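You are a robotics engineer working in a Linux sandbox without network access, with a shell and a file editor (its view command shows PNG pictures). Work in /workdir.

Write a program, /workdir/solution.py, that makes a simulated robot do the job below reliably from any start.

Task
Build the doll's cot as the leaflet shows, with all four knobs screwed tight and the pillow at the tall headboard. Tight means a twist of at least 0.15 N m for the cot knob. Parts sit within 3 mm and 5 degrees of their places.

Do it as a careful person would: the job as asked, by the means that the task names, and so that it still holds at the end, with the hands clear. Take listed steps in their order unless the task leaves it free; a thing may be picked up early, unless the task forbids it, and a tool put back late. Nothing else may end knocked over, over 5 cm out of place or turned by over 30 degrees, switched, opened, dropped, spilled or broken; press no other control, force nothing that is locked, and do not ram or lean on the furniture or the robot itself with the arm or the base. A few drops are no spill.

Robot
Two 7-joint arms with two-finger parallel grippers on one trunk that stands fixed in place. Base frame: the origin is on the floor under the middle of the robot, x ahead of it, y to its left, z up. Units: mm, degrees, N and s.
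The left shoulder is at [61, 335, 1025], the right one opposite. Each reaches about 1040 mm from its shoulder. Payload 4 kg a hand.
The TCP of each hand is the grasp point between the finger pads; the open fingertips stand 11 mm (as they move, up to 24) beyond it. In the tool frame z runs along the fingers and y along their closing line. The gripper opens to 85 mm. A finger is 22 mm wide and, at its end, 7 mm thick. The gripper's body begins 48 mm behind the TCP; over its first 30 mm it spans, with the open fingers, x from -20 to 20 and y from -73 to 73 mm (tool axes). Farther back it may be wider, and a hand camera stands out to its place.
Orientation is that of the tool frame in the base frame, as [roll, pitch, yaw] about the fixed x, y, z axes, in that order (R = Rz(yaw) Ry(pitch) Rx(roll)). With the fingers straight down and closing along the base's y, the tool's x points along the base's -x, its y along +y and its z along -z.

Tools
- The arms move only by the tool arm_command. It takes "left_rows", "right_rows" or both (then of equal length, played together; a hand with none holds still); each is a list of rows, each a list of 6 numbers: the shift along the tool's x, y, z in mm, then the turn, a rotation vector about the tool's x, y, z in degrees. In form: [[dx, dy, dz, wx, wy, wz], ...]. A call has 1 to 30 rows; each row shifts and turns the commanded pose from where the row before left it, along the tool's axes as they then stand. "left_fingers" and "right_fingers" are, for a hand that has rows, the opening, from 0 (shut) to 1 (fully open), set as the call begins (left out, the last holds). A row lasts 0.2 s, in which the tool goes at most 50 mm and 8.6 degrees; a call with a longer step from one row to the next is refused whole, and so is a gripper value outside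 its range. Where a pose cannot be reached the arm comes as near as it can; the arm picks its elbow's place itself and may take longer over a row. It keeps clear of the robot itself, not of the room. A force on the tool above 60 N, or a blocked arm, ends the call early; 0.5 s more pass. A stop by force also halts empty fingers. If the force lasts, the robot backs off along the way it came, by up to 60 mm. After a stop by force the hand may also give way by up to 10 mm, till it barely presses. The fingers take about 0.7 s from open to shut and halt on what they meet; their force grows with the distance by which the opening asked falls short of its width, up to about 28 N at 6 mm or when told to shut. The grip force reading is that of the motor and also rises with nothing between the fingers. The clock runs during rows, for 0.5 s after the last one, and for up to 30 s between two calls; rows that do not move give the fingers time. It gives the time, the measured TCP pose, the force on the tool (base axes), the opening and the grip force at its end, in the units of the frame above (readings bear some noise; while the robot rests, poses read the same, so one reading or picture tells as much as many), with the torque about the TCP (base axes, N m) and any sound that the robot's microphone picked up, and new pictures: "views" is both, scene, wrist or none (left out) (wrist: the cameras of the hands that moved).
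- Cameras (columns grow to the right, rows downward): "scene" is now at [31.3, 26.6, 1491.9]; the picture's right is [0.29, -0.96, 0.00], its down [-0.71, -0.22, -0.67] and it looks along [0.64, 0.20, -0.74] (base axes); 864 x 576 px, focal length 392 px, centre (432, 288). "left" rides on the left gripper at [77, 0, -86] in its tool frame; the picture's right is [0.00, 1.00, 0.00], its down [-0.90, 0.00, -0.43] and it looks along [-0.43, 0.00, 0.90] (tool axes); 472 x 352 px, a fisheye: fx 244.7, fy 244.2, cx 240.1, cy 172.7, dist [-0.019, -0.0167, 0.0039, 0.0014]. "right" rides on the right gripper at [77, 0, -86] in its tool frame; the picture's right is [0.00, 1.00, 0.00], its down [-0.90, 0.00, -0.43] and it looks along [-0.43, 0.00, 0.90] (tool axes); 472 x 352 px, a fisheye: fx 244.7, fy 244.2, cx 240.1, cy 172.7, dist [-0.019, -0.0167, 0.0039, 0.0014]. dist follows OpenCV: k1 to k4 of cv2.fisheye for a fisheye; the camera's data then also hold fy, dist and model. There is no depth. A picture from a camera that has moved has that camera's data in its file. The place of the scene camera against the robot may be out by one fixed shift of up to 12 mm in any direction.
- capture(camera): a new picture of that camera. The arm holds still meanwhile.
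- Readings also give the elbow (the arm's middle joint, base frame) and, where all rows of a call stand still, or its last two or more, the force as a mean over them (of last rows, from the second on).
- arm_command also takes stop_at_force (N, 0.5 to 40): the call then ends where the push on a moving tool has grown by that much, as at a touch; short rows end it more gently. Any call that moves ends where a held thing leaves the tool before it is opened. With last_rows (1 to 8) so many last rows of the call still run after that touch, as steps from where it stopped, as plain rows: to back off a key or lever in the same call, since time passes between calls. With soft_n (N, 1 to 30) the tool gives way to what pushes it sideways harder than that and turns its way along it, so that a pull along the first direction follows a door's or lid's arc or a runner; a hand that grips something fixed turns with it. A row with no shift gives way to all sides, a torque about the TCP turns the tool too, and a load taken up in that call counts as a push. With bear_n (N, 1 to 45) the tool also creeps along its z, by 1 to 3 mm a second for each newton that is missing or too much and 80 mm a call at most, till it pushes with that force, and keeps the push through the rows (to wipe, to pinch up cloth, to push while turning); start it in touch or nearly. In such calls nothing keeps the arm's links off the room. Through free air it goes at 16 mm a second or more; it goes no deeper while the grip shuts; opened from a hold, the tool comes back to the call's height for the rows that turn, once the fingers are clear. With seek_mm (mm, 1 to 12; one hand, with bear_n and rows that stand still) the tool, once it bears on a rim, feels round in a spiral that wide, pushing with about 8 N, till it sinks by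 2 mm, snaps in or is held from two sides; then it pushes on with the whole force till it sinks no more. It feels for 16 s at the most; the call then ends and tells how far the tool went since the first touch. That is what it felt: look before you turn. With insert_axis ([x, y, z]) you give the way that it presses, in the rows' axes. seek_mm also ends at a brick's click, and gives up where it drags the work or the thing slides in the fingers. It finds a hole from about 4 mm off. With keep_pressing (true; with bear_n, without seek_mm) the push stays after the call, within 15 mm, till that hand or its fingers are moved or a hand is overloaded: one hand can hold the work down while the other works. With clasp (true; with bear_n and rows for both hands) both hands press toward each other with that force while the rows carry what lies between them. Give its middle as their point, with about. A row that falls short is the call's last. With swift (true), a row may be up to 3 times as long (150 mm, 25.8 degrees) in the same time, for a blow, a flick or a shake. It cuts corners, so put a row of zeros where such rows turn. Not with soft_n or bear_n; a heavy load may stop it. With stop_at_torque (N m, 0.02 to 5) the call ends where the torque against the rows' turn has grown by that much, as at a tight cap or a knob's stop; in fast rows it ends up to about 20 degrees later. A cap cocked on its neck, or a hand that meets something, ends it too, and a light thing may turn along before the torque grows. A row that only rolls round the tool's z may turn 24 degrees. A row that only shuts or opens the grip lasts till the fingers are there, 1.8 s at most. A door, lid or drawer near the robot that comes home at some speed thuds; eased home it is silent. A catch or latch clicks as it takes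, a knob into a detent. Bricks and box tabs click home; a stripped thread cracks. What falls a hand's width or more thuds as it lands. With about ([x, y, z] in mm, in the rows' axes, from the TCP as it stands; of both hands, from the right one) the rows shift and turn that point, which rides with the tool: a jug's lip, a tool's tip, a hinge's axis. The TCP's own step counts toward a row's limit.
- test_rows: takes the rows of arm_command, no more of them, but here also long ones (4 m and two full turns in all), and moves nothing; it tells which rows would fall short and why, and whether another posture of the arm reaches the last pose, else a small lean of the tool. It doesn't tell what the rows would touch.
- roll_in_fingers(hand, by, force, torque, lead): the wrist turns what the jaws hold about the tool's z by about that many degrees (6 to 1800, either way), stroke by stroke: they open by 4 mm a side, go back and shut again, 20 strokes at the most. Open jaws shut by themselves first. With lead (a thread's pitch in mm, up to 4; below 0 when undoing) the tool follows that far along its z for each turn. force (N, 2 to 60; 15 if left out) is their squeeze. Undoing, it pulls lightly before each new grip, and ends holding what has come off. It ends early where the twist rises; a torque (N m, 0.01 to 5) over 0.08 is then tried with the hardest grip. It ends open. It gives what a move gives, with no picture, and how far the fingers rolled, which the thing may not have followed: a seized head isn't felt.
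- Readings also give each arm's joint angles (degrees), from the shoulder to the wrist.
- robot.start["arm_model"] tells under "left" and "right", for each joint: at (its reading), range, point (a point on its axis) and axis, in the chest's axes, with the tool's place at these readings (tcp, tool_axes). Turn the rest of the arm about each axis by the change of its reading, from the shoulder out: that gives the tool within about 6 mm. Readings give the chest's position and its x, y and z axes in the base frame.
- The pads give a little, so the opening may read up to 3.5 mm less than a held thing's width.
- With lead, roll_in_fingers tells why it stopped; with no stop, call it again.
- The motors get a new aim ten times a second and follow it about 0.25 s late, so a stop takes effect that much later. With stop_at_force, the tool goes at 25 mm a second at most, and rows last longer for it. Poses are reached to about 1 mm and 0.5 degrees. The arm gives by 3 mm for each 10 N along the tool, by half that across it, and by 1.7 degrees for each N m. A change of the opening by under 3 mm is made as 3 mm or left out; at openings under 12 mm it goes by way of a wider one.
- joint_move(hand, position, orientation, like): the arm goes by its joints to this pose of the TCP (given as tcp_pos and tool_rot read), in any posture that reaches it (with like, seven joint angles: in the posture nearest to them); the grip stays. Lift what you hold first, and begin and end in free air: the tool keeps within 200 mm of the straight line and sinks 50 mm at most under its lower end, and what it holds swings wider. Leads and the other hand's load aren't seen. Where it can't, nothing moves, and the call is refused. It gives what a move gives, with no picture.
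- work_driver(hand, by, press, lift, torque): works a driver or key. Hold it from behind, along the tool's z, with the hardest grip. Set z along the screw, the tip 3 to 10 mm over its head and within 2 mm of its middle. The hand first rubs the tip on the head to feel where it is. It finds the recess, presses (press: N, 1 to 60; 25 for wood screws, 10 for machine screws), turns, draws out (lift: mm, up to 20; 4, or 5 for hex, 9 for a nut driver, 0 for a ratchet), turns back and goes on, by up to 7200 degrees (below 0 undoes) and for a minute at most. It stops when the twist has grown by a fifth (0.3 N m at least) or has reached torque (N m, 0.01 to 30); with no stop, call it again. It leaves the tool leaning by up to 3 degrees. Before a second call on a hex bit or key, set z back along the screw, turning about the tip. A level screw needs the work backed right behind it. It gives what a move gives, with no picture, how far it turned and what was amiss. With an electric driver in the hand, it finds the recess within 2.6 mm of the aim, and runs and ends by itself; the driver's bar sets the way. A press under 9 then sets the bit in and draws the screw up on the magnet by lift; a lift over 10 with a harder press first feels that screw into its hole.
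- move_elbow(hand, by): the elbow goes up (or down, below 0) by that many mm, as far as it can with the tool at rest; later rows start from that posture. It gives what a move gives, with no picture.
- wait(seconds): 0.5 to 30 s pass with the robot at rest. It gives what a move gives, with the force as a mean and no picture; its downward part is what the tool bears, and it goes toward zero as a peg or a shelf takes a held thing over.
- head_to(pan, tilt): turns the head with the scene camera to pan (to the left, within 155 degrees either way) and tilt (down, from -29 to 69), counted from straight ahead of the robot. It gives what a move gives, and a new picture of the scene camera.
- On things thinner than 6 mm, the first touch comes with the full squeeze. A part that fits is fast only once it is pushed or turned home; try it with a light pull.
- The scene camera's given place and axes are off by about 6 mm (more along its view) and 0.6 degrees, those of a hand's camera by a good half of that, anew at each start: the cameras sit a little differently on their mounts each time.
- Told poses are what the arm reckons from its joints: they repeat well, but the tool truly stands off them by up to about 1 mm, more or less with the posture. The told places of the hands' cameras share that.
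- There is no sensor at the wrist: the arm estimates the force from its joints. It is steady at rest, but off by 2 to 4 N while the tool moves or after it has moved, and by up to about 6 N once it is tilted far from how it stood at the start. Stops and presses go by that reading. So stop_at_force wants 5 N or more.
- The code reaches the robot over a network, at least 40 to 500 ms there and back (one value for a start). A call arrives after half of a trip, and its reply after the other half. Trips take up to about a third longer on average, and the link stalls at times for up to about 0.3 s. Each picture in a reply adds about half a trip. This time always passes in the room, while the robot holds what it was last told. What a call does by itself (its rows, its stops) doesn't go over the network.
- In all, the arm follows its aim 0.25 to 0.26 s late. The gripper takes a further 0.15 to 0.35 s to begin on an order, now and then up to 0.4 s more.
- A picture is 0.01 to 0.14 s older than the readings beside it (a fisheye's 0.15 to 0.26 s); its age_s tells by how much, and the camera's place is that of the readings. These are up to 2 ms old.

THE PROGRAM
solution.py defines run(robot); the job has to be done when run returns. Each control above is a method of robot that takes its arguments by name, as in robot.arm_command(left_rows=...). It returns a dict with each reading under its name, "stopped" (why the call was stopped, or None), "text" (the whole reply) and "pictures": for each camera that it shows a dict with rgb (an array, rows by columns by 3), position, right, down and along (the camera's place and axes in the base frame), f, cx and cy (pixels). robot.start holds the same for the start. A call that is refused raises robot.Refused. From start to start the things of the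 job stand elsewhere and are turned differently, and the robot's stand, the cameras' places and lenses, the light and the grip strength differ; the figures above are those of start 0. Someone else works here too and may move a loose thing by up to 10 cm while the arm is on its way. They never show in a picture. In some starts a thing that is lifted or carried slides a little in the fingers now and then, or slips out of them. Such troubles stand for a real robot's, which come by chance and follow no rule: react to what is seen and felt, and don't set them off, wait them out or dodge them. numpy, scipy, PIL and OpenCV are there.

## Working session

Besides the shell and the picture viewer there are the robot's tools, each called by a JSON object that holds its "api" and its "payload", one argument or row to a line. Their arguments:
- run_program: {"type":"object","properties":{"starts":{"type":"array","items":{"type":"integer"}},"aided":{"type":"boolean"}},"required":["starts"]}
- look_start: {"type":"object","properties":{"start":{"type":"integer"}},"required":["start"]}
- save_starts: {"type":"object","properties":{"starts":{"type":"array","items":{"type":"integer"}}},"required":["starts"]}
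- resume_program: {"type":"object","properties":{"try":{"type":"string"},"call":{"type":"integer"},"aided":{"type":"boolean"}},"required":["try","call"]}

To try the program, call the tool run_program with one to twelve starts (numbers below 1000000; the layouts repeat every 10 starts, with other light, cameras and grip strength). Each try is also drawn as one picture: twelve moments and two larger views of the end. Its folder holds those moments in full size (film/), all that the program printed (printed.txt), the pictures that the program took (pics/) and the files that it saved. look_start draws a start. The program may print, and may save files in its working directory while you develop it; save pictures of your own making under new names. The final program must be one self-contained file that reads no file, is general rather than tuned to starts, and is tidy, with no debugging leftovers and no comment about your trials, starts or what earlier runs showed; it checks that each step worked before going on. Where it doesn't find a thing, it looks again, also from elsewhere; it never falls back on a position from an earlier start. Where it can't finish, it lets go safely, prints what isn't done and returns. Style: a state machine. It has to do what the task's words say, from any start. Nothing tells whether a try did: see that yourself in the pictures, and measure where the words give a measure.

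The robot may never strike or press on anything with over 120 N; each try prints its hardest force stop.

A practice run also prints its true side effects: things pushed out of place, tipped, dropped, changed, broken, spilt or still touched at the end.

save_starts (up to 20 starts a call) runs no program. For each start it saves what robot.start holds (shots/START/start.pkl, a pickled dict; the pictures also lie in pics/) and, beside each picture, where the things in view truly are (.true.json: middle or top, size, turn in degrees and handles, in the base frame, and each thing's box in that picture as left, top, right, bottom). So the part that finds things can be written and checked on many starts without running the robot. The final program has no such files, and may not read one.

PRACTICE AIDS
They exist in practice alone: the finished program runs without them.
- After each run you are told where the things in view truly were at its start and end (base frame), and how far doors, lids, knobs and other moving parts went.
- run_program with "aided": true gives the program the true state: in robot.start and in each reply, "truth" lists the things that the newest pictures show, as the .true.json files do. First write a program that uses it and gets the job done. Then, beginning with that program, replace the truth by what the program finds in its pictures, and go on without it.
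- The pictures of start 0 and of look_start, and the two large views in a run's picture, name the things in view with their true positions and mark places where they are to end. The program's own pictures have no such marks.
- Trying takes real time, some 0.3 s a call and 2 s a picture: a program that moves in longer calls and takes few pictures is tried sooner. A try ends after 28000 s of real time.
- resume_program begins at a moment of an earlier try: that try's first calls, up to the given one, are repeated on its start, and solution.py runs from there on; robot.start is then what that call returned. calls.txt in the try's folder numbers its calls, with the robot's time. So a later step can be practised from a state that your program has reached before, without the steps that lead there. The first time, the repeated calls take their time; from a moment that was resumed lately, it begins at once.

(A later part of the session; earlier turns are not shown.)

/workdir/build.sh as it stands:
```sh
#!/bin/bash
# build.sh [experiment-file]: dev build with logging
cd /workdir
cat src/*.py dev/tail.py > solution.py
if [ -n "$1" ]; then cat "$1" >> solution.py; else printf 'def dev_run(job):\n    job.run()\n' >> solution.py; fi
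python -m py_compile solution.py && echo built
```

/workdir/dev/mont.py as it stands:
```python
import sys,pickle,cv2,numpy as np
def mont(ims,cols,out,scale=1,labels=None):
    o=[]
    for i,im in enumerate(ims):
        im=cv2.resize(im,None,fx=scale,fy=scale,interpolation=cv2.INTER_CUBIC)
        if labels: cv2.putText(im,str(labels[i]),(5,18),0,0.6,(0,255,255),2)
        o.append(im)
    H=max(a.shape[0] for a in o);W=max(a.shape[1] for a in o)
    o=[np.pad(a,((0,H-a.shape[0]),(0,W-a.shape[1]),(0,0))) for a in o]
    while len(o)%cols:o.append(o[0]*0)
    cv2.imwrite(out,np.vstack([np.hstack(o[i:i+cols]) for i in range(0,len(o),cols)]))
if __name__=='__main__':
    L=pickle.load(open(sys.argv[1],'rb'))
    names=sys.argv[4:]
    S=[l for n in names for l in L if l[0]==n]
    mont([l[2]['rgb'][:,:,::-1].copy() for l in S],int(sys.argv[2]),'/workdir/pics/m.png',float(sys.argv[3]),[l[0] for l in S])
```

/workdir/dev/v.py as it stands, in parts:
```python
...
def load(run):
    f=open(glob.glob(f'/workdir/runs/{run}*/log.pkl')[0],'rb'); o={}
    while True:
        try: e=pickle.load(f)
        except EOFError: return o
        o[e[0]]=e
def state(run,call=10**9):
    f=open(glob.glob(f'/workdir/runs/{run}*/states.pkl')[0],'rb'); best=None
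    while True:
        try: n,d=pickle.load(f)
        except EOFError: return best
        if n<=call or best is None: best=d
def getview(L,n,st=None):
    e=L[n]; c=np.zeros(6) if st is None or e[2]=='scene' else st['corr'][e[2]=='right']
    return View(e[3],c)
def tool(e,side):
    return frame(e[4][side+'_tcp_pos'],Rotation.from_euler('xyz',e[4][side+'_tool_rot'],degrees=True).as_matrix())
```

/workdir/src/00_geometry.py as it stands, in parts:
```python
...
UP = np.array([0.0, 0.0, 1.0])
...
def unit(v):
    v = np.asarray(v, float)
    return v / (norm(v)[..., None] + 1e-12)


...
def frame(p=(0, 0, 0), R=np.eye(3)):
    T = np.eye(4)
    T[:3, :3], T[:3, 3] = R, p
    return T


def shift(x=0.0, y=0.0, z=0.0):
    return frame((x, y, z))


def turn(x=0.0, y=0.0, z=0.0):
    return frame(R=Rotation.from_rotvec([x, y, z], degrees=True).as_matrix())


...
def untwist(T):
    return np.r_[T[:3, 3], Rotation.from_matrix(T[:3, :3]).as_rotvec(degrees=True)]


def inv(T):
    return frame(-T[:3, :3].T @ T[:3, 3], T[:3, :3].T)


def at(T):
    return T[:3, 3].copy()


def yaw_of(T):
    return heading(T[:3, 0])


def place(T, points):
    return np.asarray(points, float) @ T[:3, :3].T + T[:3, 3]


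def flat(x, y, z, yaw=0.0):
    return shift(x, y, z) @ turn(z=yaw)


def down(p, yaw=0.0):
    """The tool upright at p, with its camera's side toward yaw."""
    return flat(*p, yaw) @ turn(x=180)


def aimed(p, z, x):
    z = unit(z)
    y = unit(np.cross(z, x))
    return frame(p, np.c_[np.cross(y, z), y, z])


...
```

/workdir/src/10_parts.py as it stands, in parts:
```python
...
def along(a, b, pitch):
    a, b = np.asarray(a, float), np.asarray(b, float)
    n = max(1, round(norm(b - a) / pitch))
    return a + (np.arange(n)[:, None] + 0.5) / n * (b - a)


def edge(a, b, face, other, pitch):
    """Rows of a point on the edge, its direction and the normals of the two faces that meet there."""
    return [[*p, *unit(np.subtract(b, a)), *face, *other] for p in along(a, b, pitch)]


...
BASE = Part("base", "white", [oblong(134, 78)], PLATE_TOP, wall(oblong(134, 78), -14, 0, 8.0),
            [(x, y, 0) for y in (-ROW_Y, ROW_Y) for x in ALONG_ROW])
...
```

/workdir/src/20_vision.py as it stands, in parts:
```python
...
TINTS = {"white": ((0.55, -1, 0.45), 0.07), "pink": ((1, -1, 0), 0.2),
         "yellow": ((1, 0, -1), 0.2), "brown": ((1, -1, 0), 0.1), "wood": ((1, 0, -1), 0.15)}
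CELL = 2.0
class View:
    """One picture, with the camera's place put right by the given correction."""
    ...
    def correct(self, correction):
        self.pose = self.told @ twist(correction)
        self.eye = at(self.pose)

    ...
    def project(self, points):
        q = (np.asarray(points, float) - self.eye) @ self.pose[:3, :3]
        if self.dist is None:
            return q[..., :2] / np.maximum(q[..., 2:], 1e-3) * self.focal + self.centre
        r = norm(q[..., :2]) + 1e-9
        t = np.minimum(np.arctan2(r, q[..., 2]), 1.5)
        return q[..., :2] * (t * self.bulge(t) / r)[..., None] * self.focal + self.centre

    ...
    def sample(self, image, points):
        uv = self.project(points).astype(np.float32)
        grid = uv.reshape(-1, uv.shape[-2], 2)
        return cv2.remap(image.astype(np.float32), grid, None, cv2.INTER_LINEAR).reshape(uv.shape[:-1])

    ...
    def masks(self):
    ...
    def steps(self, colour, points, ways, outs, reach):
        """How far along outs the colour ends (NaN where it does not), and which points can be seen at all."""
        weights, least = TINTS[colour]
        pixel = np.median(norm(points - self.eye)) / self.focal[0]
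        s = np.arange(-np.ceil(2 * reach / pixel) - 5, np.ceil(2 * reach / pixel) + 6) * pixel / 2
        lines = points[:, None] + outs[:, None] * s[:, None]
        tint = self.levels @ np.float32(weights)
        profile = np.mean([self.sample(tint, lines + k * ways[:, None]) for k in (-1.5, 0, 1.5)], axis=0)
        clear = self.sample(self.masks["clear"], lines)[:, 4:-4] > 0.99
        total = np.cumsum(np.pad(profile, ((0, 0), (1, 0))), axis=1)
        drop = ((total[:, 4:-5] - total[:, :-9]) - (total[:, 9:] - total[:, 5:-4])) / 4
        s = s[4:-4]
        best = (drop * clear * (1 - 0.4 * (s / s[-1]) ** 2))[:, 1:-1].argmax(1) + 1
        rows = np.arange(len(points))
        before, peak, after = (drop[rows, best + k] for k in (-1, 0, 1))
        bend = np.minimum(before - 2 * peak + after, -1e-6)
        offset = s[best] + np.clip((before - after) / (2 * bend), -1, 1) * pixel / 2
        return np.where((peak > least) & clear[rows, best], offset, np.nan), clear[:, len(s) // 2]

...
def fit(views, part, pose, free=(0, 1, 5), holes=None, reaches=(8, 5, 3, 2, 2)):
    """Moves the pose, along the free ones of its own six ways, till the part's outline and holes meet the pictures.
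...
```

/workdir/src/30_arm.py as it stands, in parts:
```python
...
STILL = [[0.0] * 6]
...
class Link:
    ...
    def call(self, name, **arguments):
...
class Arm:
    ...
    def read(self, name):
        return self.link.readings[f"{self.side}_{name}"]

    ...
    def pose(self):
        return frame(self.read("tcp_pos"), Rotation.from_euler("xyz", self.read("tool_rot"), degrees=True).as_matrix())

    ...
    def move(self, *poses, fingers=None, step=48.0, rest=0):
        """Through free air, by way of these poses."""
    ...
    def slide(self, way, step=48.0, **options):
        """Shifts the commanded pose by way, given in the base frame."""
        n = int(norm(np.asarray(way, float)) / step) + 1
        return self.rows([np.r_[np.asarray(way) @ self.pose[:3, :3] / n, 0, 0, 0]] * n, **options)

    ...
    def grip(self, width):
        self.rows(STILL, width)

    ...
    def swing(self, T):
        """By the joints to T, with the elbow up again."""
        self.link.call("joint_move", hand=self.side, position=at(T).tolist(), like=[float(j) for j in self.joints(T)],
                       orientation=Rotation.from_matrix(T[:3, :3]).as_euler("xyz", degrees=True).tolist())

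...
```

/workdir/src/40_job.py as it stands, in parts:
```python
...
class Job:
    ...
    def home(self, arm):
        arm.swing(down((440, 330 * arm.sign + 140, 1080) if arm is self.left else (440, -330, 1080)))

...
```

View /workdir/pics/m.png

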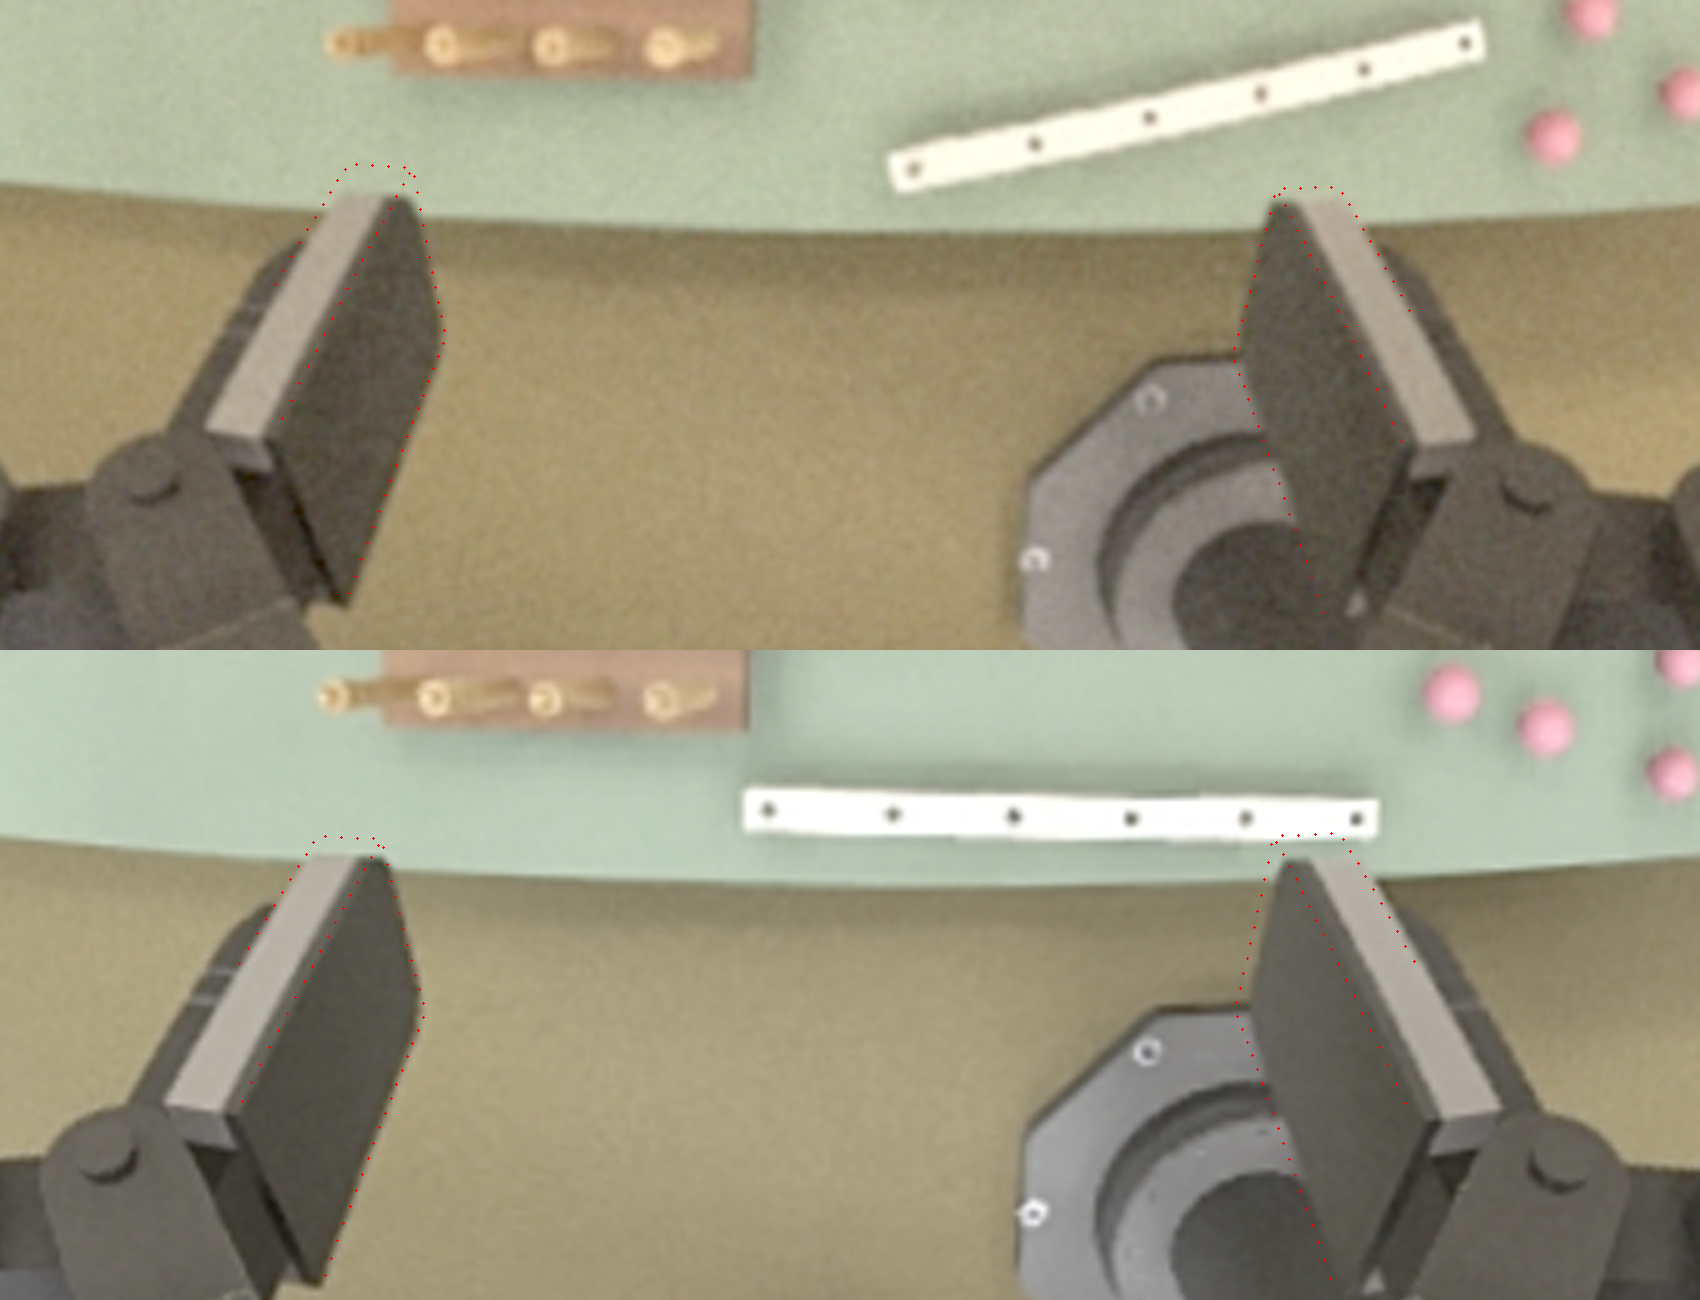

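```bash
cd /workdir && cat > dev/t10.py <<'E'
exec(open('/workdir/dev/v.py').read())
from scipy.optimize import least_squares
cal=pickle.load(open('dev/cal.pkl','rb'))
def padpts(g,w):
    hx,tz,dy=g
    P=[];O=[]
    for sg in(-1,1):
        y=sg*(w/2+dy)
        for p in along((-hx,y,tz-2),(-hx,y,tz-24),2): P.append(p);O.append([-1,0,0,0,0,1])
        for p in along((-hx+2,y,tz),(hx-3,y,tz),2): P.append(p);O.append([0,0,1,1,0,0])
    return np.array(P),np.array(O,float)
def measure(v,T,g,w):
    P,O=padpts(g,w); P=place(T,P); o=O[:,:3]@T[:3,:3].T; d=O[:,3:]@T[:3,:3].T
    out=unit(np.cross(d,P-v.eye)); out*=np.sign((out*o).sum(1))[:,None]
    s=np.arange(-4,4.01,.1); lines=P[:,None]+out[:,None]*s[:,None]
    pr=np.mean([v.sample(v.rgb.mean(2),lines+k*d[:,None]) for k in(-.7,0,.7)],0)
    from scipy.ndimage import gaussian_filter1d
    gr=gaussian_filter1d(pr,5,axis=1,order=1,mode='nearest'); b=gr.argmax(1)
    ok=gr.max(1)>1.2
    uv=v.project(P+out*s[b][:,None]); nn=unit(v.project(P+out)-v.project(P)); tt=unit(v.project(P+d*.3)-v.project(P)); nn=unit(nn-tt*(nn*tt).sum(1)[:,None])
    return ok,uv,nn
G=[]
for k in range(10,20):
    run=f'009_start{k}'; L=load(run); st=state(run); x1=cal[k,1]
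    st['corr']=(x1[:6],x1[6:12])
    ns=sorted(L)[2:]
    views=[getview(L,n,st) for n in ns]; sides=[L[n][2] for n in ns]; tools=[tool(L[n],s) for n,s in zip(ns,sides)]
    ws=[L[n][4][s+'_opening'] for n,s in zip(ns,sides)]
    g0=[11,9.5,0]
    FM=[measure(v,T,g0,w) for v,T,w in zip(views,tools,ws)]
    # finger geometry under the joint-offset calibration
    for side in('left','right'):
        def m(g): return np.concatenate([((v.project(place(T@shift(y=g[3])@turn(z=g[4]),padpts(g[:3],w)[0]))-uv)*nn).sum(1)[ok] for v,T,w,(ok,uv,nn),s in zip(views,tools,ws,FM,sides) if s==side])
        r=least_squares(m,np.r_[g0,0,0],loss='soft_l1',f_scale=.2); G.append(r.x)
        if k<13: print(k,side,r.x,len(r.fun),np.median(np.abs(r.fun)).round(2),ws[0],ws[-1])
G=np.array(G); print(G.mean(0),G.std(0))
pickle.dump(G,open('dev/G.pkl','wb'))
E
python dev/t10.py; python - <<'E'
import pickle
for k in range(0,20,4):
    s=pickle.load(open(f'/workdir/shots/{k}/start.pkl','rb'))
    for c in('left','right','scene'): p=s['pictures'][c]; print(k,c,{a:b for a,b in p.items() if a in('f','fy','cx','cy','dist')})
E
```

```text
0 left {'f': 244.7, 'cx': 240.1, 'cy': 172.7, 'fy': 244.2, 'dist': array([-0.019 , -0.0167,  0.0039,  0.0014])}
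0 right {'f': 244.7, 'cx': 240.1, 'cy': 172.7, 'fy': 244.2, 'dist': array([-0.019 , -0.0167,  0.0039,  0.0014])}
0 scene {'f': 391.6, 'cx': 432.0, 'cy': 288.0}
4 left {'f': 244.7, 'cx': 240.1, 'cy': 172.7, 'fy': 244.2, 'dist': array([-0.019 , -0.0167,  0.0039,  0.0014])}
4 right {'f': 244.7, 'cx': 240.1, 'cy': 172.7, 'fy': 244.2, 'dist': array([-0.019 , -0.0167,  0.0039,  0.0014])}
4 scene {'f': 360.6, 'cx': 432.0, 'cy': 288.0}
8 left {'f': 244.7, 'cx': 240.1, 'cy': 172.7, 'fy': 244.2, 'dist': array([-0.019 , -0.0167,  0.0039,  0.0014])}
8 right {'f': 244.7, 'cx': 240.1, 'cy': 172.7, 'fy': 244.2, 'dist': array([-0.019 , -0.0167,  0.0039,  0.0014])}
8 scene {'f': 421.6, 'cx': 432.0, 'cy': 288.0}
12 left {'f': 244.7, 'cx': 240.1, 'cy': 172.7, 'fy': 244.2, 'dist': array([-0.019 , -0.0167,  0.0039,  0.0014])}
12 right {'f': 244.7, 'cx': 240.1, 'cy': 172.7, 'fy': 244.2, 'dist': array([-0.019 , -0.0167,  0.0039,  0.0014])}
12 scene {'f': 387.3, 'cx': 432.0, 'cy': 288.0}
16 left {'f': 244.7, 'cx': 240.1, 'cy': 172.7, 'fy': 244.2, 'dist': array([-0.019 , -0.0167,  0.0039,  0.0014])}
16 right {'f': 244.7, 'cx': 240.1, 'cy': 172.7, 'fy': 244.2, 'dist': array([-0.019 , -0.0167,  0.0039,  0.0014])}
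16 scene {'f': 343.3, 'cx': 432.0, 'cy': 288.0}Traceback (most recent call last):
  File "/workdir/dev/t10.py", line 34, in <module>
    r=least_squares(m,np.r_[g0,0,0],loss='soft_l1',f_scale=.2); G.append(r.x)
    return func(*args, **kwargs)
    vector_fun = VectorFunction(
        fun_wrapped,
    ...<6 lines>...
        workers=workers
    )
    self.J, dct = approx_derivative(
                  ~~~~~~~~~~~~~~~~~^
        self.fun_wrapped, self.x, f0=self.f, **finite_diff_options
        ^^^^^^^^^^^^^^^^^^^^^^^^^^^^^^^^^^^^^^^^^^^^^^^^^^^^^^^^^^
    )
    ^
    J, _nfev = _dense_difference(fun_wrapped, x0, f0, h,
               ~~~~~~~~~~~~~~~~~^^^^^^^^^^^^^^^^^^^^^^^^
                             use_one_sided, method,
                             ^^^^^^^^^^^^^^^^^^^^^^
                             mf)
                             ^^^
    df = [f_eval - f0 for f_eval in f_evals]
                                    ^^^^^^^
    f = np.atleast_1d(self.fun(x, *self.args, **self.kwargs))
                      ~~~~~~~~^^^^^^^^^^^^^^^^^^^^^^^^^^^^^^
    return np.atleast_1d(self.fun(x))
                         ~~~~~~~~^^^
    return self.f(x, *self.args, **self.kwargs)
           ~~~~~~^^^^^^^^^^^^^^^^^^^^^^^^^^^^^^
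  File "/workdir/dev/t10.py", line 33, in m
    def m(g): return np.concatenate([((v.project(place(T@shift(y=g[3])@turn(z=g[4]),padpts(g[:3],w)[0]))-uv)*nn).sum(1)[ok] for v,T,w,(ok,uv,nn),s in zip(views,tools,ws,FM,sides) if s==side])
                                       ~~~~~~~~~~~~~~~~~~~~~~~~~~~~~~~~~~~~~~~~~~~~~~~~~~~~~~~~~~~~~~~~~^~~
ValueError: operands could not be broadcast together with shapes (40,2) (38,2) 
```

```bash
cd /workdir && sed -i 's/along((-hx,y,tz-2),(-hx,y,tz-24),2)/np.linspace((-hx,y,tz-3),(-hx,y,tz-23),11)/; s/along((-hx+2,y,tz),(hx-3,y,tz),2)/np.linspace((-hx+3,y,tz),(hx-4,y,tz),8)/' dev/t10.py && python dev/t10.py 2>&1 | tail -12
```

```text
10 left [24.35 24.51  6.72  0.21 -0.14] 188 0.51 85.1 85.1
10 right [22.39 22.28  5.65  0.09  0.18] 148 0.29 85.1 85.1
11 left [19.32 18.94  4.01  0.29  0.18] 189 0.3 85.2 85.2
11 right [22.46 24.49  5.73  0.17  0.25] 147 0.56 85.2 85.2
12 left [26.13 24.91  7.75  0.57  0.08] 188 0.57 85.1 85.1
12 right [26.13 28.78  7.65 -1.4   0.47] 144 0.46 85.1 85.1
[26.69 27.25  7.64  0.17  0.07] [4.74 4.51 2.24 0.52 0.18]
```

```bash
cd /workdir && python - <<'E'
s=open('dev/t10.py').read()
a=s.index("    # finger geometry"); 
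s=s[:a]+'''    for side in('left','right'):
        def m(g): return np.concatenate([((v.project(place(T@shift(*g[:3])@turn(z=g[3]),padpts(g0,w)[0]))-uv)*nn).sum(1)[ok] for v,T,w,(ok,uv,nn),s in zip(views,tools,ws,FM,sides) if s==side])
        r=least_squares(m,np.zeros(4),loss='soft_l1',f_scale=.2); G.append(r.x)
        print(k,side,r.x,len(r.fun),np.median(np.abs(r.fun)).round(2))
        if k==10 and side=='left': print(r.fun[:38])
G=np.array(G); print(G.mean(0),G.std(0))
'''
open('dev/t10.py','w').write(s)
E
python dev/t10.py 2>&1 | tail -30
```

```text
10 left [ 0.16  0.28  0.25 -0.17] 188 0.49
[ 1.42  1.25  1.07  1.09  1.1   1.11  0.93  1.14  1.15  1.17  1.18  1.05  0.68 -0.25  0.11  0.29  0.85  1.04  1.04 -0.95 -0.96 -0.97 -1.17 -1.19 -1.2  -1.22 -1.23 -1.25
 -1.26 -1.07 -1.22 -0.86 -0.85 -0.85 -0.66 -0.84 -0.84 -0.84]
10 right [-0.05  0.16  0.42  0.29] 148 0.26
11 left [-0.11  0.32  0.32  0.24] 189 0.32
11 right [0.14 0.43 2.03 0.43] 147 0.52
12 left [ 0.02  0.41 -1.    0.2 ] 188 0.64
12 right [ 0.41 -0.48  1.96  0.69] 144 0.55
13 left [-0.14  0.3   0.21  0.17] 186 0.63
13 right [-1.21 -0.08  0.8   0.26] 149 0.98
14 left [ 0.13  0.43  1.31 -0.03] 186 0.18
14 right [-0.05  0.27  2.67 -0.38] 143 0.52
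15 left [0.04 0.36 0.72 0.05] 190 0.71
15 right [-0.75 -0.43  2.17  0.23] 143 1.04
16 left [ 0.1   0.07  0.91 -0.14] 186 0.51
16 right [0.18 0.43 3.44 0.  ] 142 0.6
17 left [ 0.57  0.07  0.84 -0.41] 187 0.54
17 right [-0.73  0.55  0.9   0.64] 142 1.12
18 left [ 0.65  0.22 -0.2  -0.11] 189 1.06
18 right [-0.58  0.96  0.46  0.5 ] 148 0.85
19 left [ 0.78  0.52  1.53 -0.05] 184 0.4
19 right [0.56 0.35 2.94 0.16] 146 0.37
[0.01 0.26 1.13 0.13] [0.49 0.32 1.09 0.29]
```

```bash
cd /workdir && cat > dev/t11.py <<'E'
exec(open('/workdir/dev/v.py').read())
for k in (10,13,16):
    run=f'009_start{k}'; L=load(run)
    s0=pickle.load(open(f'shots/{k}/start.pkl','rb'))
    for side in('left','right'):
        M=inv(tool((0,0,0,0,s0),side))@View(s0['pictures'][side],np.zeros(6)).told
        D=np.array([untwist(inv(M)@inv(tool(L[n],side))@getview(L,n).told) for n in L if L[n][2]==side])
        print(k,side,at(M),M[:3,:3].round(4).tolist(),'\n    dev rms',D.std(0),'max',np.abs(D).max(0))
print({a:b for a,b in L[max(L)][3].items() if a!='rgb'})
E
python dev/t11.py
```

```text
10 left [ 77.25   0.75 -86.96] [[0.0005, -0.9027, -0.4302], [1.0, 0.0012, -0.0013], [0.0017, -0.4302, 0.9027]] 
    dev rms [0.53 0.43 0.16 0.04 0.03 0.03] max [1.77 1.07 0.52 0.07 0.14 0.09]
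10 right [ 75.85   0.2  -84.63] [[0.0004, -0.9029, -0.4298], [1.0, 0.0006, -0.0003], [0.0006, -0.4298, 0.9029]] 
    dev rms [0.35 0.34 0.25 0.02 0.05 0.03] max [0.95 1.52 0.61 0.08 0.12 0.06]
13 left [ 76.9   -0.53 -86.6 ] [[0.0003, -0.9029, -0.4298], [1.0, 0.0003, 0.0001], [-0.0, -0.4298, 0.9029]] 
    dev rms [0.42 0.33 0.17 0.02 0.05 0.03] max [1.04 0.59 0.3  0.07 0.06 0.09]
13 right [ 77.3   -0.23 -84.9 ] [[-0.0012, -0.9025, -0.4308], [1.0, -0.0008, -0.0011], [0.0006, -0.4308, 0.9025]] 
    dev rms [0.71 0.5  0.2  0.04 0.04 0.02] max [1.25 1.45 0.33 0.06 0.11 0.04]
16 left [ 76.4    0.5  -86.97] [[-0.0011, -0.9024, -0.431], [1.0, -0.0017, 0.001], [-0.0016, -0.431, 0.9024]] 
    dev rms [0.22 0.53 0.2  0.07 0.04 0.02] max [0.98 1.05 0.36 0.14 0.12 0.07]
16 right [ 76.    -0.42 -84.6 ] [[-0.0011, -0.9027, -0.4302], [1.0, -0.0016, 0.0008], [-0.0014, -0.4302, 0.9027]] 
    dev rms [0.47 0.63 0.33 0.04 0.05 0.02] max [1.37 1.35 1.11 0.06 0.13 0.07]
{'position': array([ 546.3,  174.7, 1013.7]), 'right': array([0.59, 0.69, 0.42]), 'down': array([ 0.54, -0.72,  0.44]), 'along': array([ 0.61, -0.03, -0.79]), 'f': 244.7, 'cx': 240.1, 'cy': 172.7, 'fy': 244.2, 'dist': array([-0.02, -0.02,  0.  ,  0.  ]), 'model': 'fisheye', 'age_s': 0.232}
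```

```bash
cd /workdir && cat > dev/e1.py <<'E'
def dev_run(job):
    def rec(arm, tag):
        r = job.link.call('arm_command', **{arm.side + '_rows': STILL}, views='wrist')
        M = inv(arm.pose) @ View(r['pictures'][arm.side], np.zeros(6)).told
        print(tag, arm.side[0], at(arm.pose), 'mount', at(M), 'F', arm.read('force'))
    for arm in (job.left, job.right):
        rec(arm, 'start'); rec(arm, 'again')
        T = down((560, 200 * arm.sign, 1000), 0)
        arm.swing(T); rec(arm, 'swing'); rec(arm, 'again')
        for i in range(4):
            arm.slide([4, 0, 0]); rec(arm, 'x+4')
        for yaw in (60, 120, -60):
            arm.move(down(at(T), yaw)); rec(arm, f'yaw{yaw}')
        arm.move(aimed(at(T), (1, 0, -1), (1, 0, 0))); rec(arm, 'tilt')
        arm.move(down((700, 250 * arm.sign, 900), 0)); rec(arm, 'far')
        arm.grip(12); rec(arm, 'w12')
        job.home(arm)
E
./build.sh dev/e1.py
```

```text
built
```

{"api": "run_program", "payload": {
  "starts": [10]
}}

```text
start 10: the program ran to its end; ended at 88 s after 52 calls; force stops 0; side effects: none; picture: runs/010_start10/film.png
truly, at the start (base frame, mm): cot base middle [803.0, 255.0, 764.0], turned -98.0 degrees; cot headboard middle [749.0, 549.0, 748.0], turned -168.0 degrees; cot footboard middle [829.0, -23.0, 748.0], turned -147.0 degrees; cot spindle middle [580.0, 565.0, 798.0], turned -90.0 degrees; cot spindle middle [580.0, 525.0, 798.0], turned -90.0 degrees; cot spindle middle [580.0, 485.0, 798.0], turned -90.0 degrees; cot spindle middle [580.0, 445.0, 798.0], turned -90.0 degrees; cot spindle middle [620.0, 565.0, 798.0], turned -90.0 degrees; cot spindle middle [620.0, 525.0, 798.0], turned -90.0 degrees; cot spindle middle [620.0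, 485.0, 798.0], turned -90.0 degrees; cot spindle middle [620.0, 445.0, 798.0], turned -90.0 degrees; cot rail middle [555.0, 241.0, 747.0], turned -78.0 degrees; cot rail middle [632.0, 232.0, 747.0], turned 95.0 degrees; cot pillow middle [641.0, -93.0, 751.0], turned -64.0 degrees; cot knob middle [538.0, 73.0, 754.0], turned 165.0 degrees; cot knob middle [556.0, -6.0, 754.0], turned -109.0 degrees
truly, at the end (base frame, mm): cot base middle [803.0, 255.0, 764.0], turned -98.0 degrees; cot headboard middle [749.0, 549.0, 748.0], turned -168.0 degrees; cot footboard middle [829.0, -23.0, 748.0], turned -147.0 degrees; cot spindle middle [580.0, 565.0, 798.0], turned -90.0 degrees; cot spindle middle [580.0, 525.0, 798.0], turned -90.0 degrees; cot spindle middle [580.0, 485.0, 798.0], turned -90.0 degrees; cot spindle middle [580.0, 445.0, 798.0], turned -90.0 degrees; cot spindle middle [620.0, 565.0, 798.0], turned -90.0 degrees; cot spindle middle [620.0, 525.0, 798.0], turned -90.0 degrees; cot spindle middle [620.0, 485.0, 798.0], turned -90.0 degrees; cot spindle middle [620.0, 445.0, 798.0], turned -90.0 degrees; cot rail middle [555.0, 241.0, 747.0], turned -78.0 degrees; cot rail middle [632.0, 232.0, 747.0], turned 95.0 degrees; cot pillow middle [641.0, -93.0, 751.0], turned -64.0 degrees; cot knob middle [538.0, 73.0, 754.0], turned 165.0 degrees; cot knob middle [556.0, -6.0, 754.0], turned -109.0 degrees
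start l [ 401.2  451.  1110.2] mount [ 77.25   0.75 -86.96] F [-0.1, 0.0, 0.0]
again l [ 401.2  451.  1110.1] mount [ 77.25   0.75 -87.06] F [-0.2, 0.0, 0.0]
swing l [ 560.2  199.9 1000.2] mount [ 76.5  -0.7 -87. ] F [-0.5, 0.0, -1.7]
again l [ 560.2  199.9 1000.3] mount [ 76.5  -0.7 -87. ] F [-0.5, 0.0, -1.8]
x+4 l [ 564.4  200.2 1000.2] mount [ 76.4  -0.7 -87.3] F [0.0, -0.3, -1.0]
x+4 l [ 567.8  200.1 1000.1] mount [ 76.5  -0.5 -87.1] F [0.8, -0.8, -1.8]
x+4 l [ 572.   200.1 1000.2] mount [ 76.3  -0.7 -87.1] F [-0.2, -0.2, -1.5]
x+4 l [ 576.   199.6 1000.4] mount [ 76.4  -0.9 -86.9] F [-0.4, -0.1, -1.0]
yaw60 l [559.7 200.9 999.3] mount [ 77.18  -0.6  -86.87] F [0.0, 0.2, 1.3]
yaw120 l [ 560.5  199.6 1000.1] mount [ 77.52  -0.31 -87.17] F [0.5, -2.0, -2.3]
yaw-60 l [560.3 199.6 999.8] mount [ 76.17   0.13 -87.07] F [0.9, -0.4, -1.2]
tilt l [ 560.   199.8 1000.3] mount [ 77.61  -0.55 -86.81] F [0.1, 1.0, -0.6]
far l [700.5 250.2 900.1] mount [ 76.51  -0.53 -86.97] F [-0.5, -0.9, -1.1]
w12 l [700.6 250.1 900.3] mount [ 76.51  -0.63 -86.97] F [-0.5, -0.9, -1.0]
start r [ 509.2 -485.8 1010.2] mount [ 75.95   0.2  -84.73] F [-0.4, 1.0, 0.3]
again r [ 509.2 -485.8 1010.1] mount [ 75.85   0.2  -84.73] F [-0.3, 1.0, 0.5]
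swing r [ 560.  -199.9 1000.2] mount [ 77.4  -0.2 -84.7] F [0.0, -0.9, -0.7]
again r [ 560.  -199.9 1000.2] mount [ 77.4  -0.2 -84.6] F [0.2, -0.9, -0.6]
x+4 r [ 564.  -199.7  999.5] mount [ 77.6  -0.1 -84.6] F [-0.8, 0.1, 0.6]
x+4 r [ 567.5 -200.2  999.7] mount [ 77.9  -0.1 -84.7] F [-0.9, 0.4, 1.2]
x+4 r [ 571.6 -199.6 1000. ] mount [ 77.5  -0.1 -85. ] F [-0.8, 1.0, 0.0]
x+4 r [ 576.3 -200.2  999.4] mount [ 77.6   -0.44 -84.5 ] F [-1.4, -0.5, -0.6]
yaw60 r [ 559.8 -199.9 1001.1] mount [ 77.51   0.59 -84.53] F [0.4, 0.2, 0.4]
yaw120 r [ 560.  -199.9 1000.1] mount [ 76.55   0.76 -84.63] F [-0.3, 1.2, -0.5]
yaw-60 r [ 560.  -200.2 1000.2] mount [ 76.91  -0.77 -84.67] F [0.4, 1.0, -0.9]
tilt r [ 559.5 -199.6  999.7] mount [ 76.5   -0.21 -84.55] F [0.4, 2.4, -1.3]
far r [ 700.9 -250.1  900.6] mount [ 77.49  -0.28 -84.66] F [-0.6, 1.3, -1.4]
w12 r [ 700.9 -250.2  900.8] mount [ 77.55  -0.38 -84.47] F [-0.2, -0.8, -1.0]
```

```bash
cd /workdir; python - <<'E'
s=open('dev/t10.py').read()
s=s.replace("tools=[tool(L[n],s) for n,s in zip(ns,sides)]","tools=[v.told@inv(frame((77,0,-86),np.array([[0,-0.9028,-0.43],[1,0,0],[0,-0.43,0.9028]]))) for v in views]")
s=s.replace("print(r.fun[:38])","pass")
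open('dev/t10.py','w').write(s)
E
python dev/t10.py 2>&1 | tail -30
```

```text
10 left [0.53 0.18 1.1  0.  ] 189 0.05
10 right [ 0.45  0.15 -1.06  0.25] 147 0.1
11 left [0.13 0.42 1.18 0.2 ] 189 0.13
11 right [0.45 0.29 0.98 0.34] 146 0.07
12 left [0.48 0.3  0.41 0.12] 188 0.08
12 right [ 0.89 -0.06  0.47  0.51] 143 0.11
13 left [0.16 0.28 0.88 0.29] 186 0.1
13 right [0.11 0.07 0.29 0.35] 149 0.11
14 left [ 0.36  0.28  2.02 -0.04] 187 0.09
14 right [ 0.12  0.36  1.83 -0.17] 144 0.1
15 left [0.39 0.39 1.4  0.21] 190 0.11
15 right [ 0.42 -0.01  1.63  0.3 ] 145 0.1
16 left [ 0.4   0.3   1.69 -0.08] 184 0.08
16 right [0.32 0.23 2.77 0.05] 144 0.11
17 left [ 0.48  0.17  1.59 -0.15] 187 0.07
17 right [ 0.33  0.26  0.02 -0.05] 141 0.11
18 left [ 0.57  0.37  0.44 -0.07] 189 0.11
18 right [ 0.64  0.21 -0.28  0.14] 148 0.05
19 left [ 1.17  0.61  2.6  -0.23] 185 0.12
19 right [0.62 0.24 1.76 0.12] 146 0.05
[0.45 0.25 1.08 0.11] [0.25 0.15 0.94 0.2 ]
```

```bash
cd /workdir && python - <<'E'
s=open('src/10_parts.py').read()
s+='''

class Pads(Part):
    """The two edges of each wide open pad that stand out darkest, in the tool's frame."""

    def outline(self, eye):
        rows = []
        for y in (-42.55, 42.55):
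            rows += edge([-10.6, y, -14], [-10.6, y, 8], [-1, 0, 0], [0, 0, 0], 2.0)
            rows += edge([-8, y, 10.6], [7, y, 10.6], [0, 0, 1], [0, 0, 0], 2.0)
        p, way, face, _ = np.split(np.array(rows), 4, axis=1)
        out = unit(np.cross(way, eye - p))
        return p, way / 2, out * np.sign((out * face).sum(1))[:, None]


PADS = Pads("pads", "black", [], 0.0)
'''
open('src/10_parts.py','w').write(s)
s=open('src/20_vision.py').read()
s=s.replace('''"yellow": ((1, 0, -1), 0.2), "brown": ((1, -1, 0), 0.1), "wood": ((1, 0, -1), 0.15)}''','''"yellow": ((1, 0, -1), 0.2), "brown": ((1, -1, 0), 0.1), "wood": ((1, 0, -1), 0.15),
         "black": ((0, -1, 0), 0.2)}''')
s=s.replace('''clear = self.sample(self.masks["clear"], lines)[:, 4:-4] > 0.99''','''clear = self.sample(self.masks["clear"] | (colour == "black"), lines)[:, 4:-4] > 0.99''')
open('src/20_vision.py','w').write(s)
E
cat > dev/t12.py <<'E'
exec(open('/workdir/dev/v.py').read())
cal=pickle.load(open('dev/cal.pkl','rb'))
MOUNT=frame((77,0,-86),np.array([[0,-0.9028,-0.43],[1,0,0],[0,-0.43,0.9028]]))
for k in range(10,20):
    run=f'009_start{k}'; L=load(run); x1=cal[k,1]
    ns=sorted(L)[2:]
    for side in('left','right'):
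        views=[getview(L,n) for n in ns if L[n][2]==side]
        C=np.eye(4); B=flat(x1[13],x1[14],771.5,x1[15])
        for it in range(3):
            for v in views: v.pose=MOUNT@C; v.eye=at(v.pose)
            P,sup=fit(views,PADS,np.eye(4),(0,1,2,5))
            C=inv(MOUNT)@inv(P)@MOUNT@C
            tl=[];Bs=[]
            for v in views:
                v.correct(untwist(C))
                T,s2=fit([v],BASE,B,range(6),reaches=(10,6,3,2,2))
                tl.append(np.degrees(np.cross(T[:3,2],UP))@v.pose[:3,:3]); Bs.append([*at(T),yaw_of(T),s2])
            tl=np.array(tl)
            if it<2: C=C@turn(*np.median(tl,0))
        Bs=np.array(Bs)
        print(k,side[0],untwist(C),'vs BA',untwist(C)-(x1[:6] if side=='left' else x1[6:12]),'%.2f'%sup,'tilt sd',tl.std(0),'B',np.median(Bs,0),Bs.std(0)[:4])
E
python dev/t12.py
```

```text
10 l [ 0.46  1.72  1.13 -0.05  0.31 -0.28] vs BA [-0.17  0.17 -0.    0.01 -0.01 -0.01] 0.97 tilt sd [0.12 0.11 0.04] B [802.35 255.6  772.14  82.04   1.  ] [0.36 0.27 0.36 0.04]
10 r [0.19 1.44 1.91 0.15 0.03 0.16] vs BA [-0.33 -0.81  1.88  0.03  0.05 -0.2 ] 0.93 tilt sd [0.21 0.12 0.06] B [804.2  255.18 770.85  82.11   1.01] [1.12 0.29 0.23 0.06]
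11 l [ 0.26  1.07 -1.41 -0.06 -0.33 -0.26] vs BA [-0.64 -0.28 -0.02 -0.08  0.07 -0.16] 0.85 tilt sd [0.09 0.14 0.06] B [735.03 249.2  772.65  89.16   1.  ] [0.38 0.24 0.35 0.03]
11 r [ 1.05  2.6  -1.86  0.05 -0.09 -0.13] vs BA [-0.9   0.2   0.2   0.07  0.21 -0.36] 0.88 tilt sd [0.07 0.36 0.18] B [736.35 247.7  770.39  89.26   0.99] [0.66 0.46 0.56 0.06]
12 l [-1.26  2.09  6.09  0.43 -0.01 -0.14] vs BA [-0.33 -0.08  0.56  0.08  0.   -0.1 ] 0.95 tilt sd [0.15 0.1  0.04] B [732.13 254.74 772.08  85.79   1.  ] [0.34 0.48 0.23 0.05]
12 r [ 4.86  2.42 -3.11  0.1   0.14 -0.12] vs BA [-0.06  0.09  0.79 -0.04 -0.01 -0.4 ] 0.84 tilt sd [0.12 0.17 0.06] B [733.66 257.53 770.24  85.97   1.  ] [0.49 0.97 0.84 0.05]
13 l [-1.39 -3.64 -8.15 -0.43 -0.35  0.1 ] vs BA [-0.19 -0.18  0.36  0.   -0.06 -0.19] 0.94 tilt sd [0.18 0.16 0.07] B [779.86 239.33 772.51   2.03   1.  ] [0.9  0.63 0.66 0.09]
13 r [-3.96 -0.87  6.59 -0.23  0.   -0.06] vs BA [-0.18 -0.68  0.91 -0.11  0.02 -0.26] 0.91 tilt sd [0.12 0.23 0.06] B [780.61 239.49 770.96   1.93   0.89] [0.4  0.93 0.6  0.08]
14 l [-1.07  0.57 -4.63  0.3  -0.07  0.31] vs BA [-0.3   0.66 -0.8   0.1   0.01  0.03] 0.94 tilt sd [0.06 0.06 0.02] B [761.97 247.75 772.46  72.01   1.01] [0.21 0.23 0.11 0.02]
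14 r [ 2.88 -1.   -1.84 -0.31  0.37  0.1 ] vs BA [-0.47  0.02 -0.64 -0.06  0.06  0.1 ] 0.89 tilt sd [0.11 0.12 0.04] B [762.15 249.12 772.07  71.99   1.01] [0.34 0.42 0.57 0.04]
15 l [ 1.55  1.51  6.43 -0.01  0.18 -0.06] vs BA [-0.6   0.29 -0.36  0.08  0.07 -0.17] 0.96 tilt sd [0.13 0.1  0.02] B [775.04 225.35 772.12  93.19   1.  ] [0.36 0.44 0.21 0.02]
15 r [ 2.    0.23  1.03 -0.04  0.21  0.19] vs BA [-0.31  0.27 -0.55  0.    0.08 -0.3 ] 0.91 tilt sd [0.13 0.05 0.05] B [774.71 225.36 771.15  93.23   1.01] [0.42 0.32 0.07 0.07]
16 l [-1.41 -2.17  3.49 -0.11 -0.09  0.19] vs BA [ 0.    0.23 -0.57 -0.03 -0.12  0.08] 0.94 tilt sd [0.06 0.15 0.05] B [779.38 288.96 773.19   1.9    1.  ] [0.36 0.32 0.29 0.04]
16 r [ 0.24 -0.82 -1.78 -0.31 -0.14 -0.03] vs BA [-0.2   0.9  -1.68  0.1  -0.03 -0.06] 0.86 tilt sd [0.16 0.22 0.02] B [780.35 288.1  770.05   1.95   0.96] [0.68 0.75 0.49 0.09]
17 l [-0.74 -2.82 -3.38 -0.24 -0.1   0.02] vs BA [ 0.09  0.27 -0.3  -0.05 -0.08  0.14] 0.96 tilt sd [0.39 0.1  0.02] B [806.9  230.9  772.46  97.56   1.01] [0.36 0.32 0.62 0.05]
17 r [ 1.73 -3.86  2.83  0.06  0.32  0.05] vs BA [-0.59 -0.46  1.07  0.01  0.14 -0.  ] 0.89 tilt sd [0.17 0.15 0.06] B [807.46 229.15 772.09  97.48   1.01] [0.33 0.33 0.54 0.04]
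18 l [ 0.17 -0.06 -0.03  0.22 -0.28  0.09] vs BA [ 0.42  0.18  0.55  0.16 -0.31  0.15] 0.97 tilt sd [0.15 0.23 0.11] B [789.12 235.12 773.94   0.25   0.95] [0.56 0.69 0.66 0.1 ]
18 r [ 1.05  1.7   3.98 -0.1   0.15  0.2 ] vs BA [-0.43 -0.47  1.34 -0.05  0.08 -0.12] 0.93 tilt sd [0.12 0.29 0.05] B [788.52 233.92 770.5    0.35   0.9 ] [0.64 0.69 0.58 0.11]
19 l [-0.52 -1.42 -7.75  0.03  0.28 -0.31] vs BA [-0.74  2.02 -1.18  0.28  0.08  0.13] 0.88 tilt sd [0.11 0.2  0.09] B [737.92 267.87 773.41  91.28   1.  ] [0.61 0.3  0.37 0.05]
19 r [-0.99 -0.12 -2.72 -0.32 -0.19 -0.  ] vs BA [-0.74  0.81 -0.49  0.12  0.18 -0.16] 0.89 tilt sd [0.13 0.14 0.02] B [738.69 268.43 769.71  91.45   1.01] [0.71 1.34 1.24 0.05]
```

```bash
cd /workdir && cat > dev/t13.py <<'E'
s=open('/workdir/dev/t12.py').read()
s=s[:s.index("        print(k,side[0]")]+'''        bias=np.mean([at(getview(L,n).told)-place(tool(L[n],side),(77,0,-86)) for n in ns if L[n][2]==side],0)
        tr=[t for n in L for t in L[n][5] if 'base' in t['name']][0]['centre']
        e=np.median(Bs,0)[:3]-[tr[0],tr[1],771.5]; R.append(np.r_[e,e-bias,bias])
R=np.array(R); print('left',R[::2].mean(0),R[::2].std(0)); print('right',R[1::2].mean(0),R[1::2].std(0)); print('diff rms',np.sqrt(((R[::2]-R[1::2])**2).mean(0)))
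'''
R=[]; exec(s)
E
python dev/t13.py
```

```text
left [-0.43  0.18  1.2  -0.36  0.11  0.37 -0.07  0.07  0.83] [0.66 0.73 0.59 0.48 0.64 0.61 0.37 0.37 0.14]
right [ 0.27  0.1  -0.7   0.27  0.14  0.46  0.   -0.04 -1.16] [0.84 0.82 0.76 0.61 0.62 0.68 0.54 0.55 0.13]
diff rms [1.02 1.33 2.22 0.76 0.71 1.04 0.74 0.73 2.01]
```

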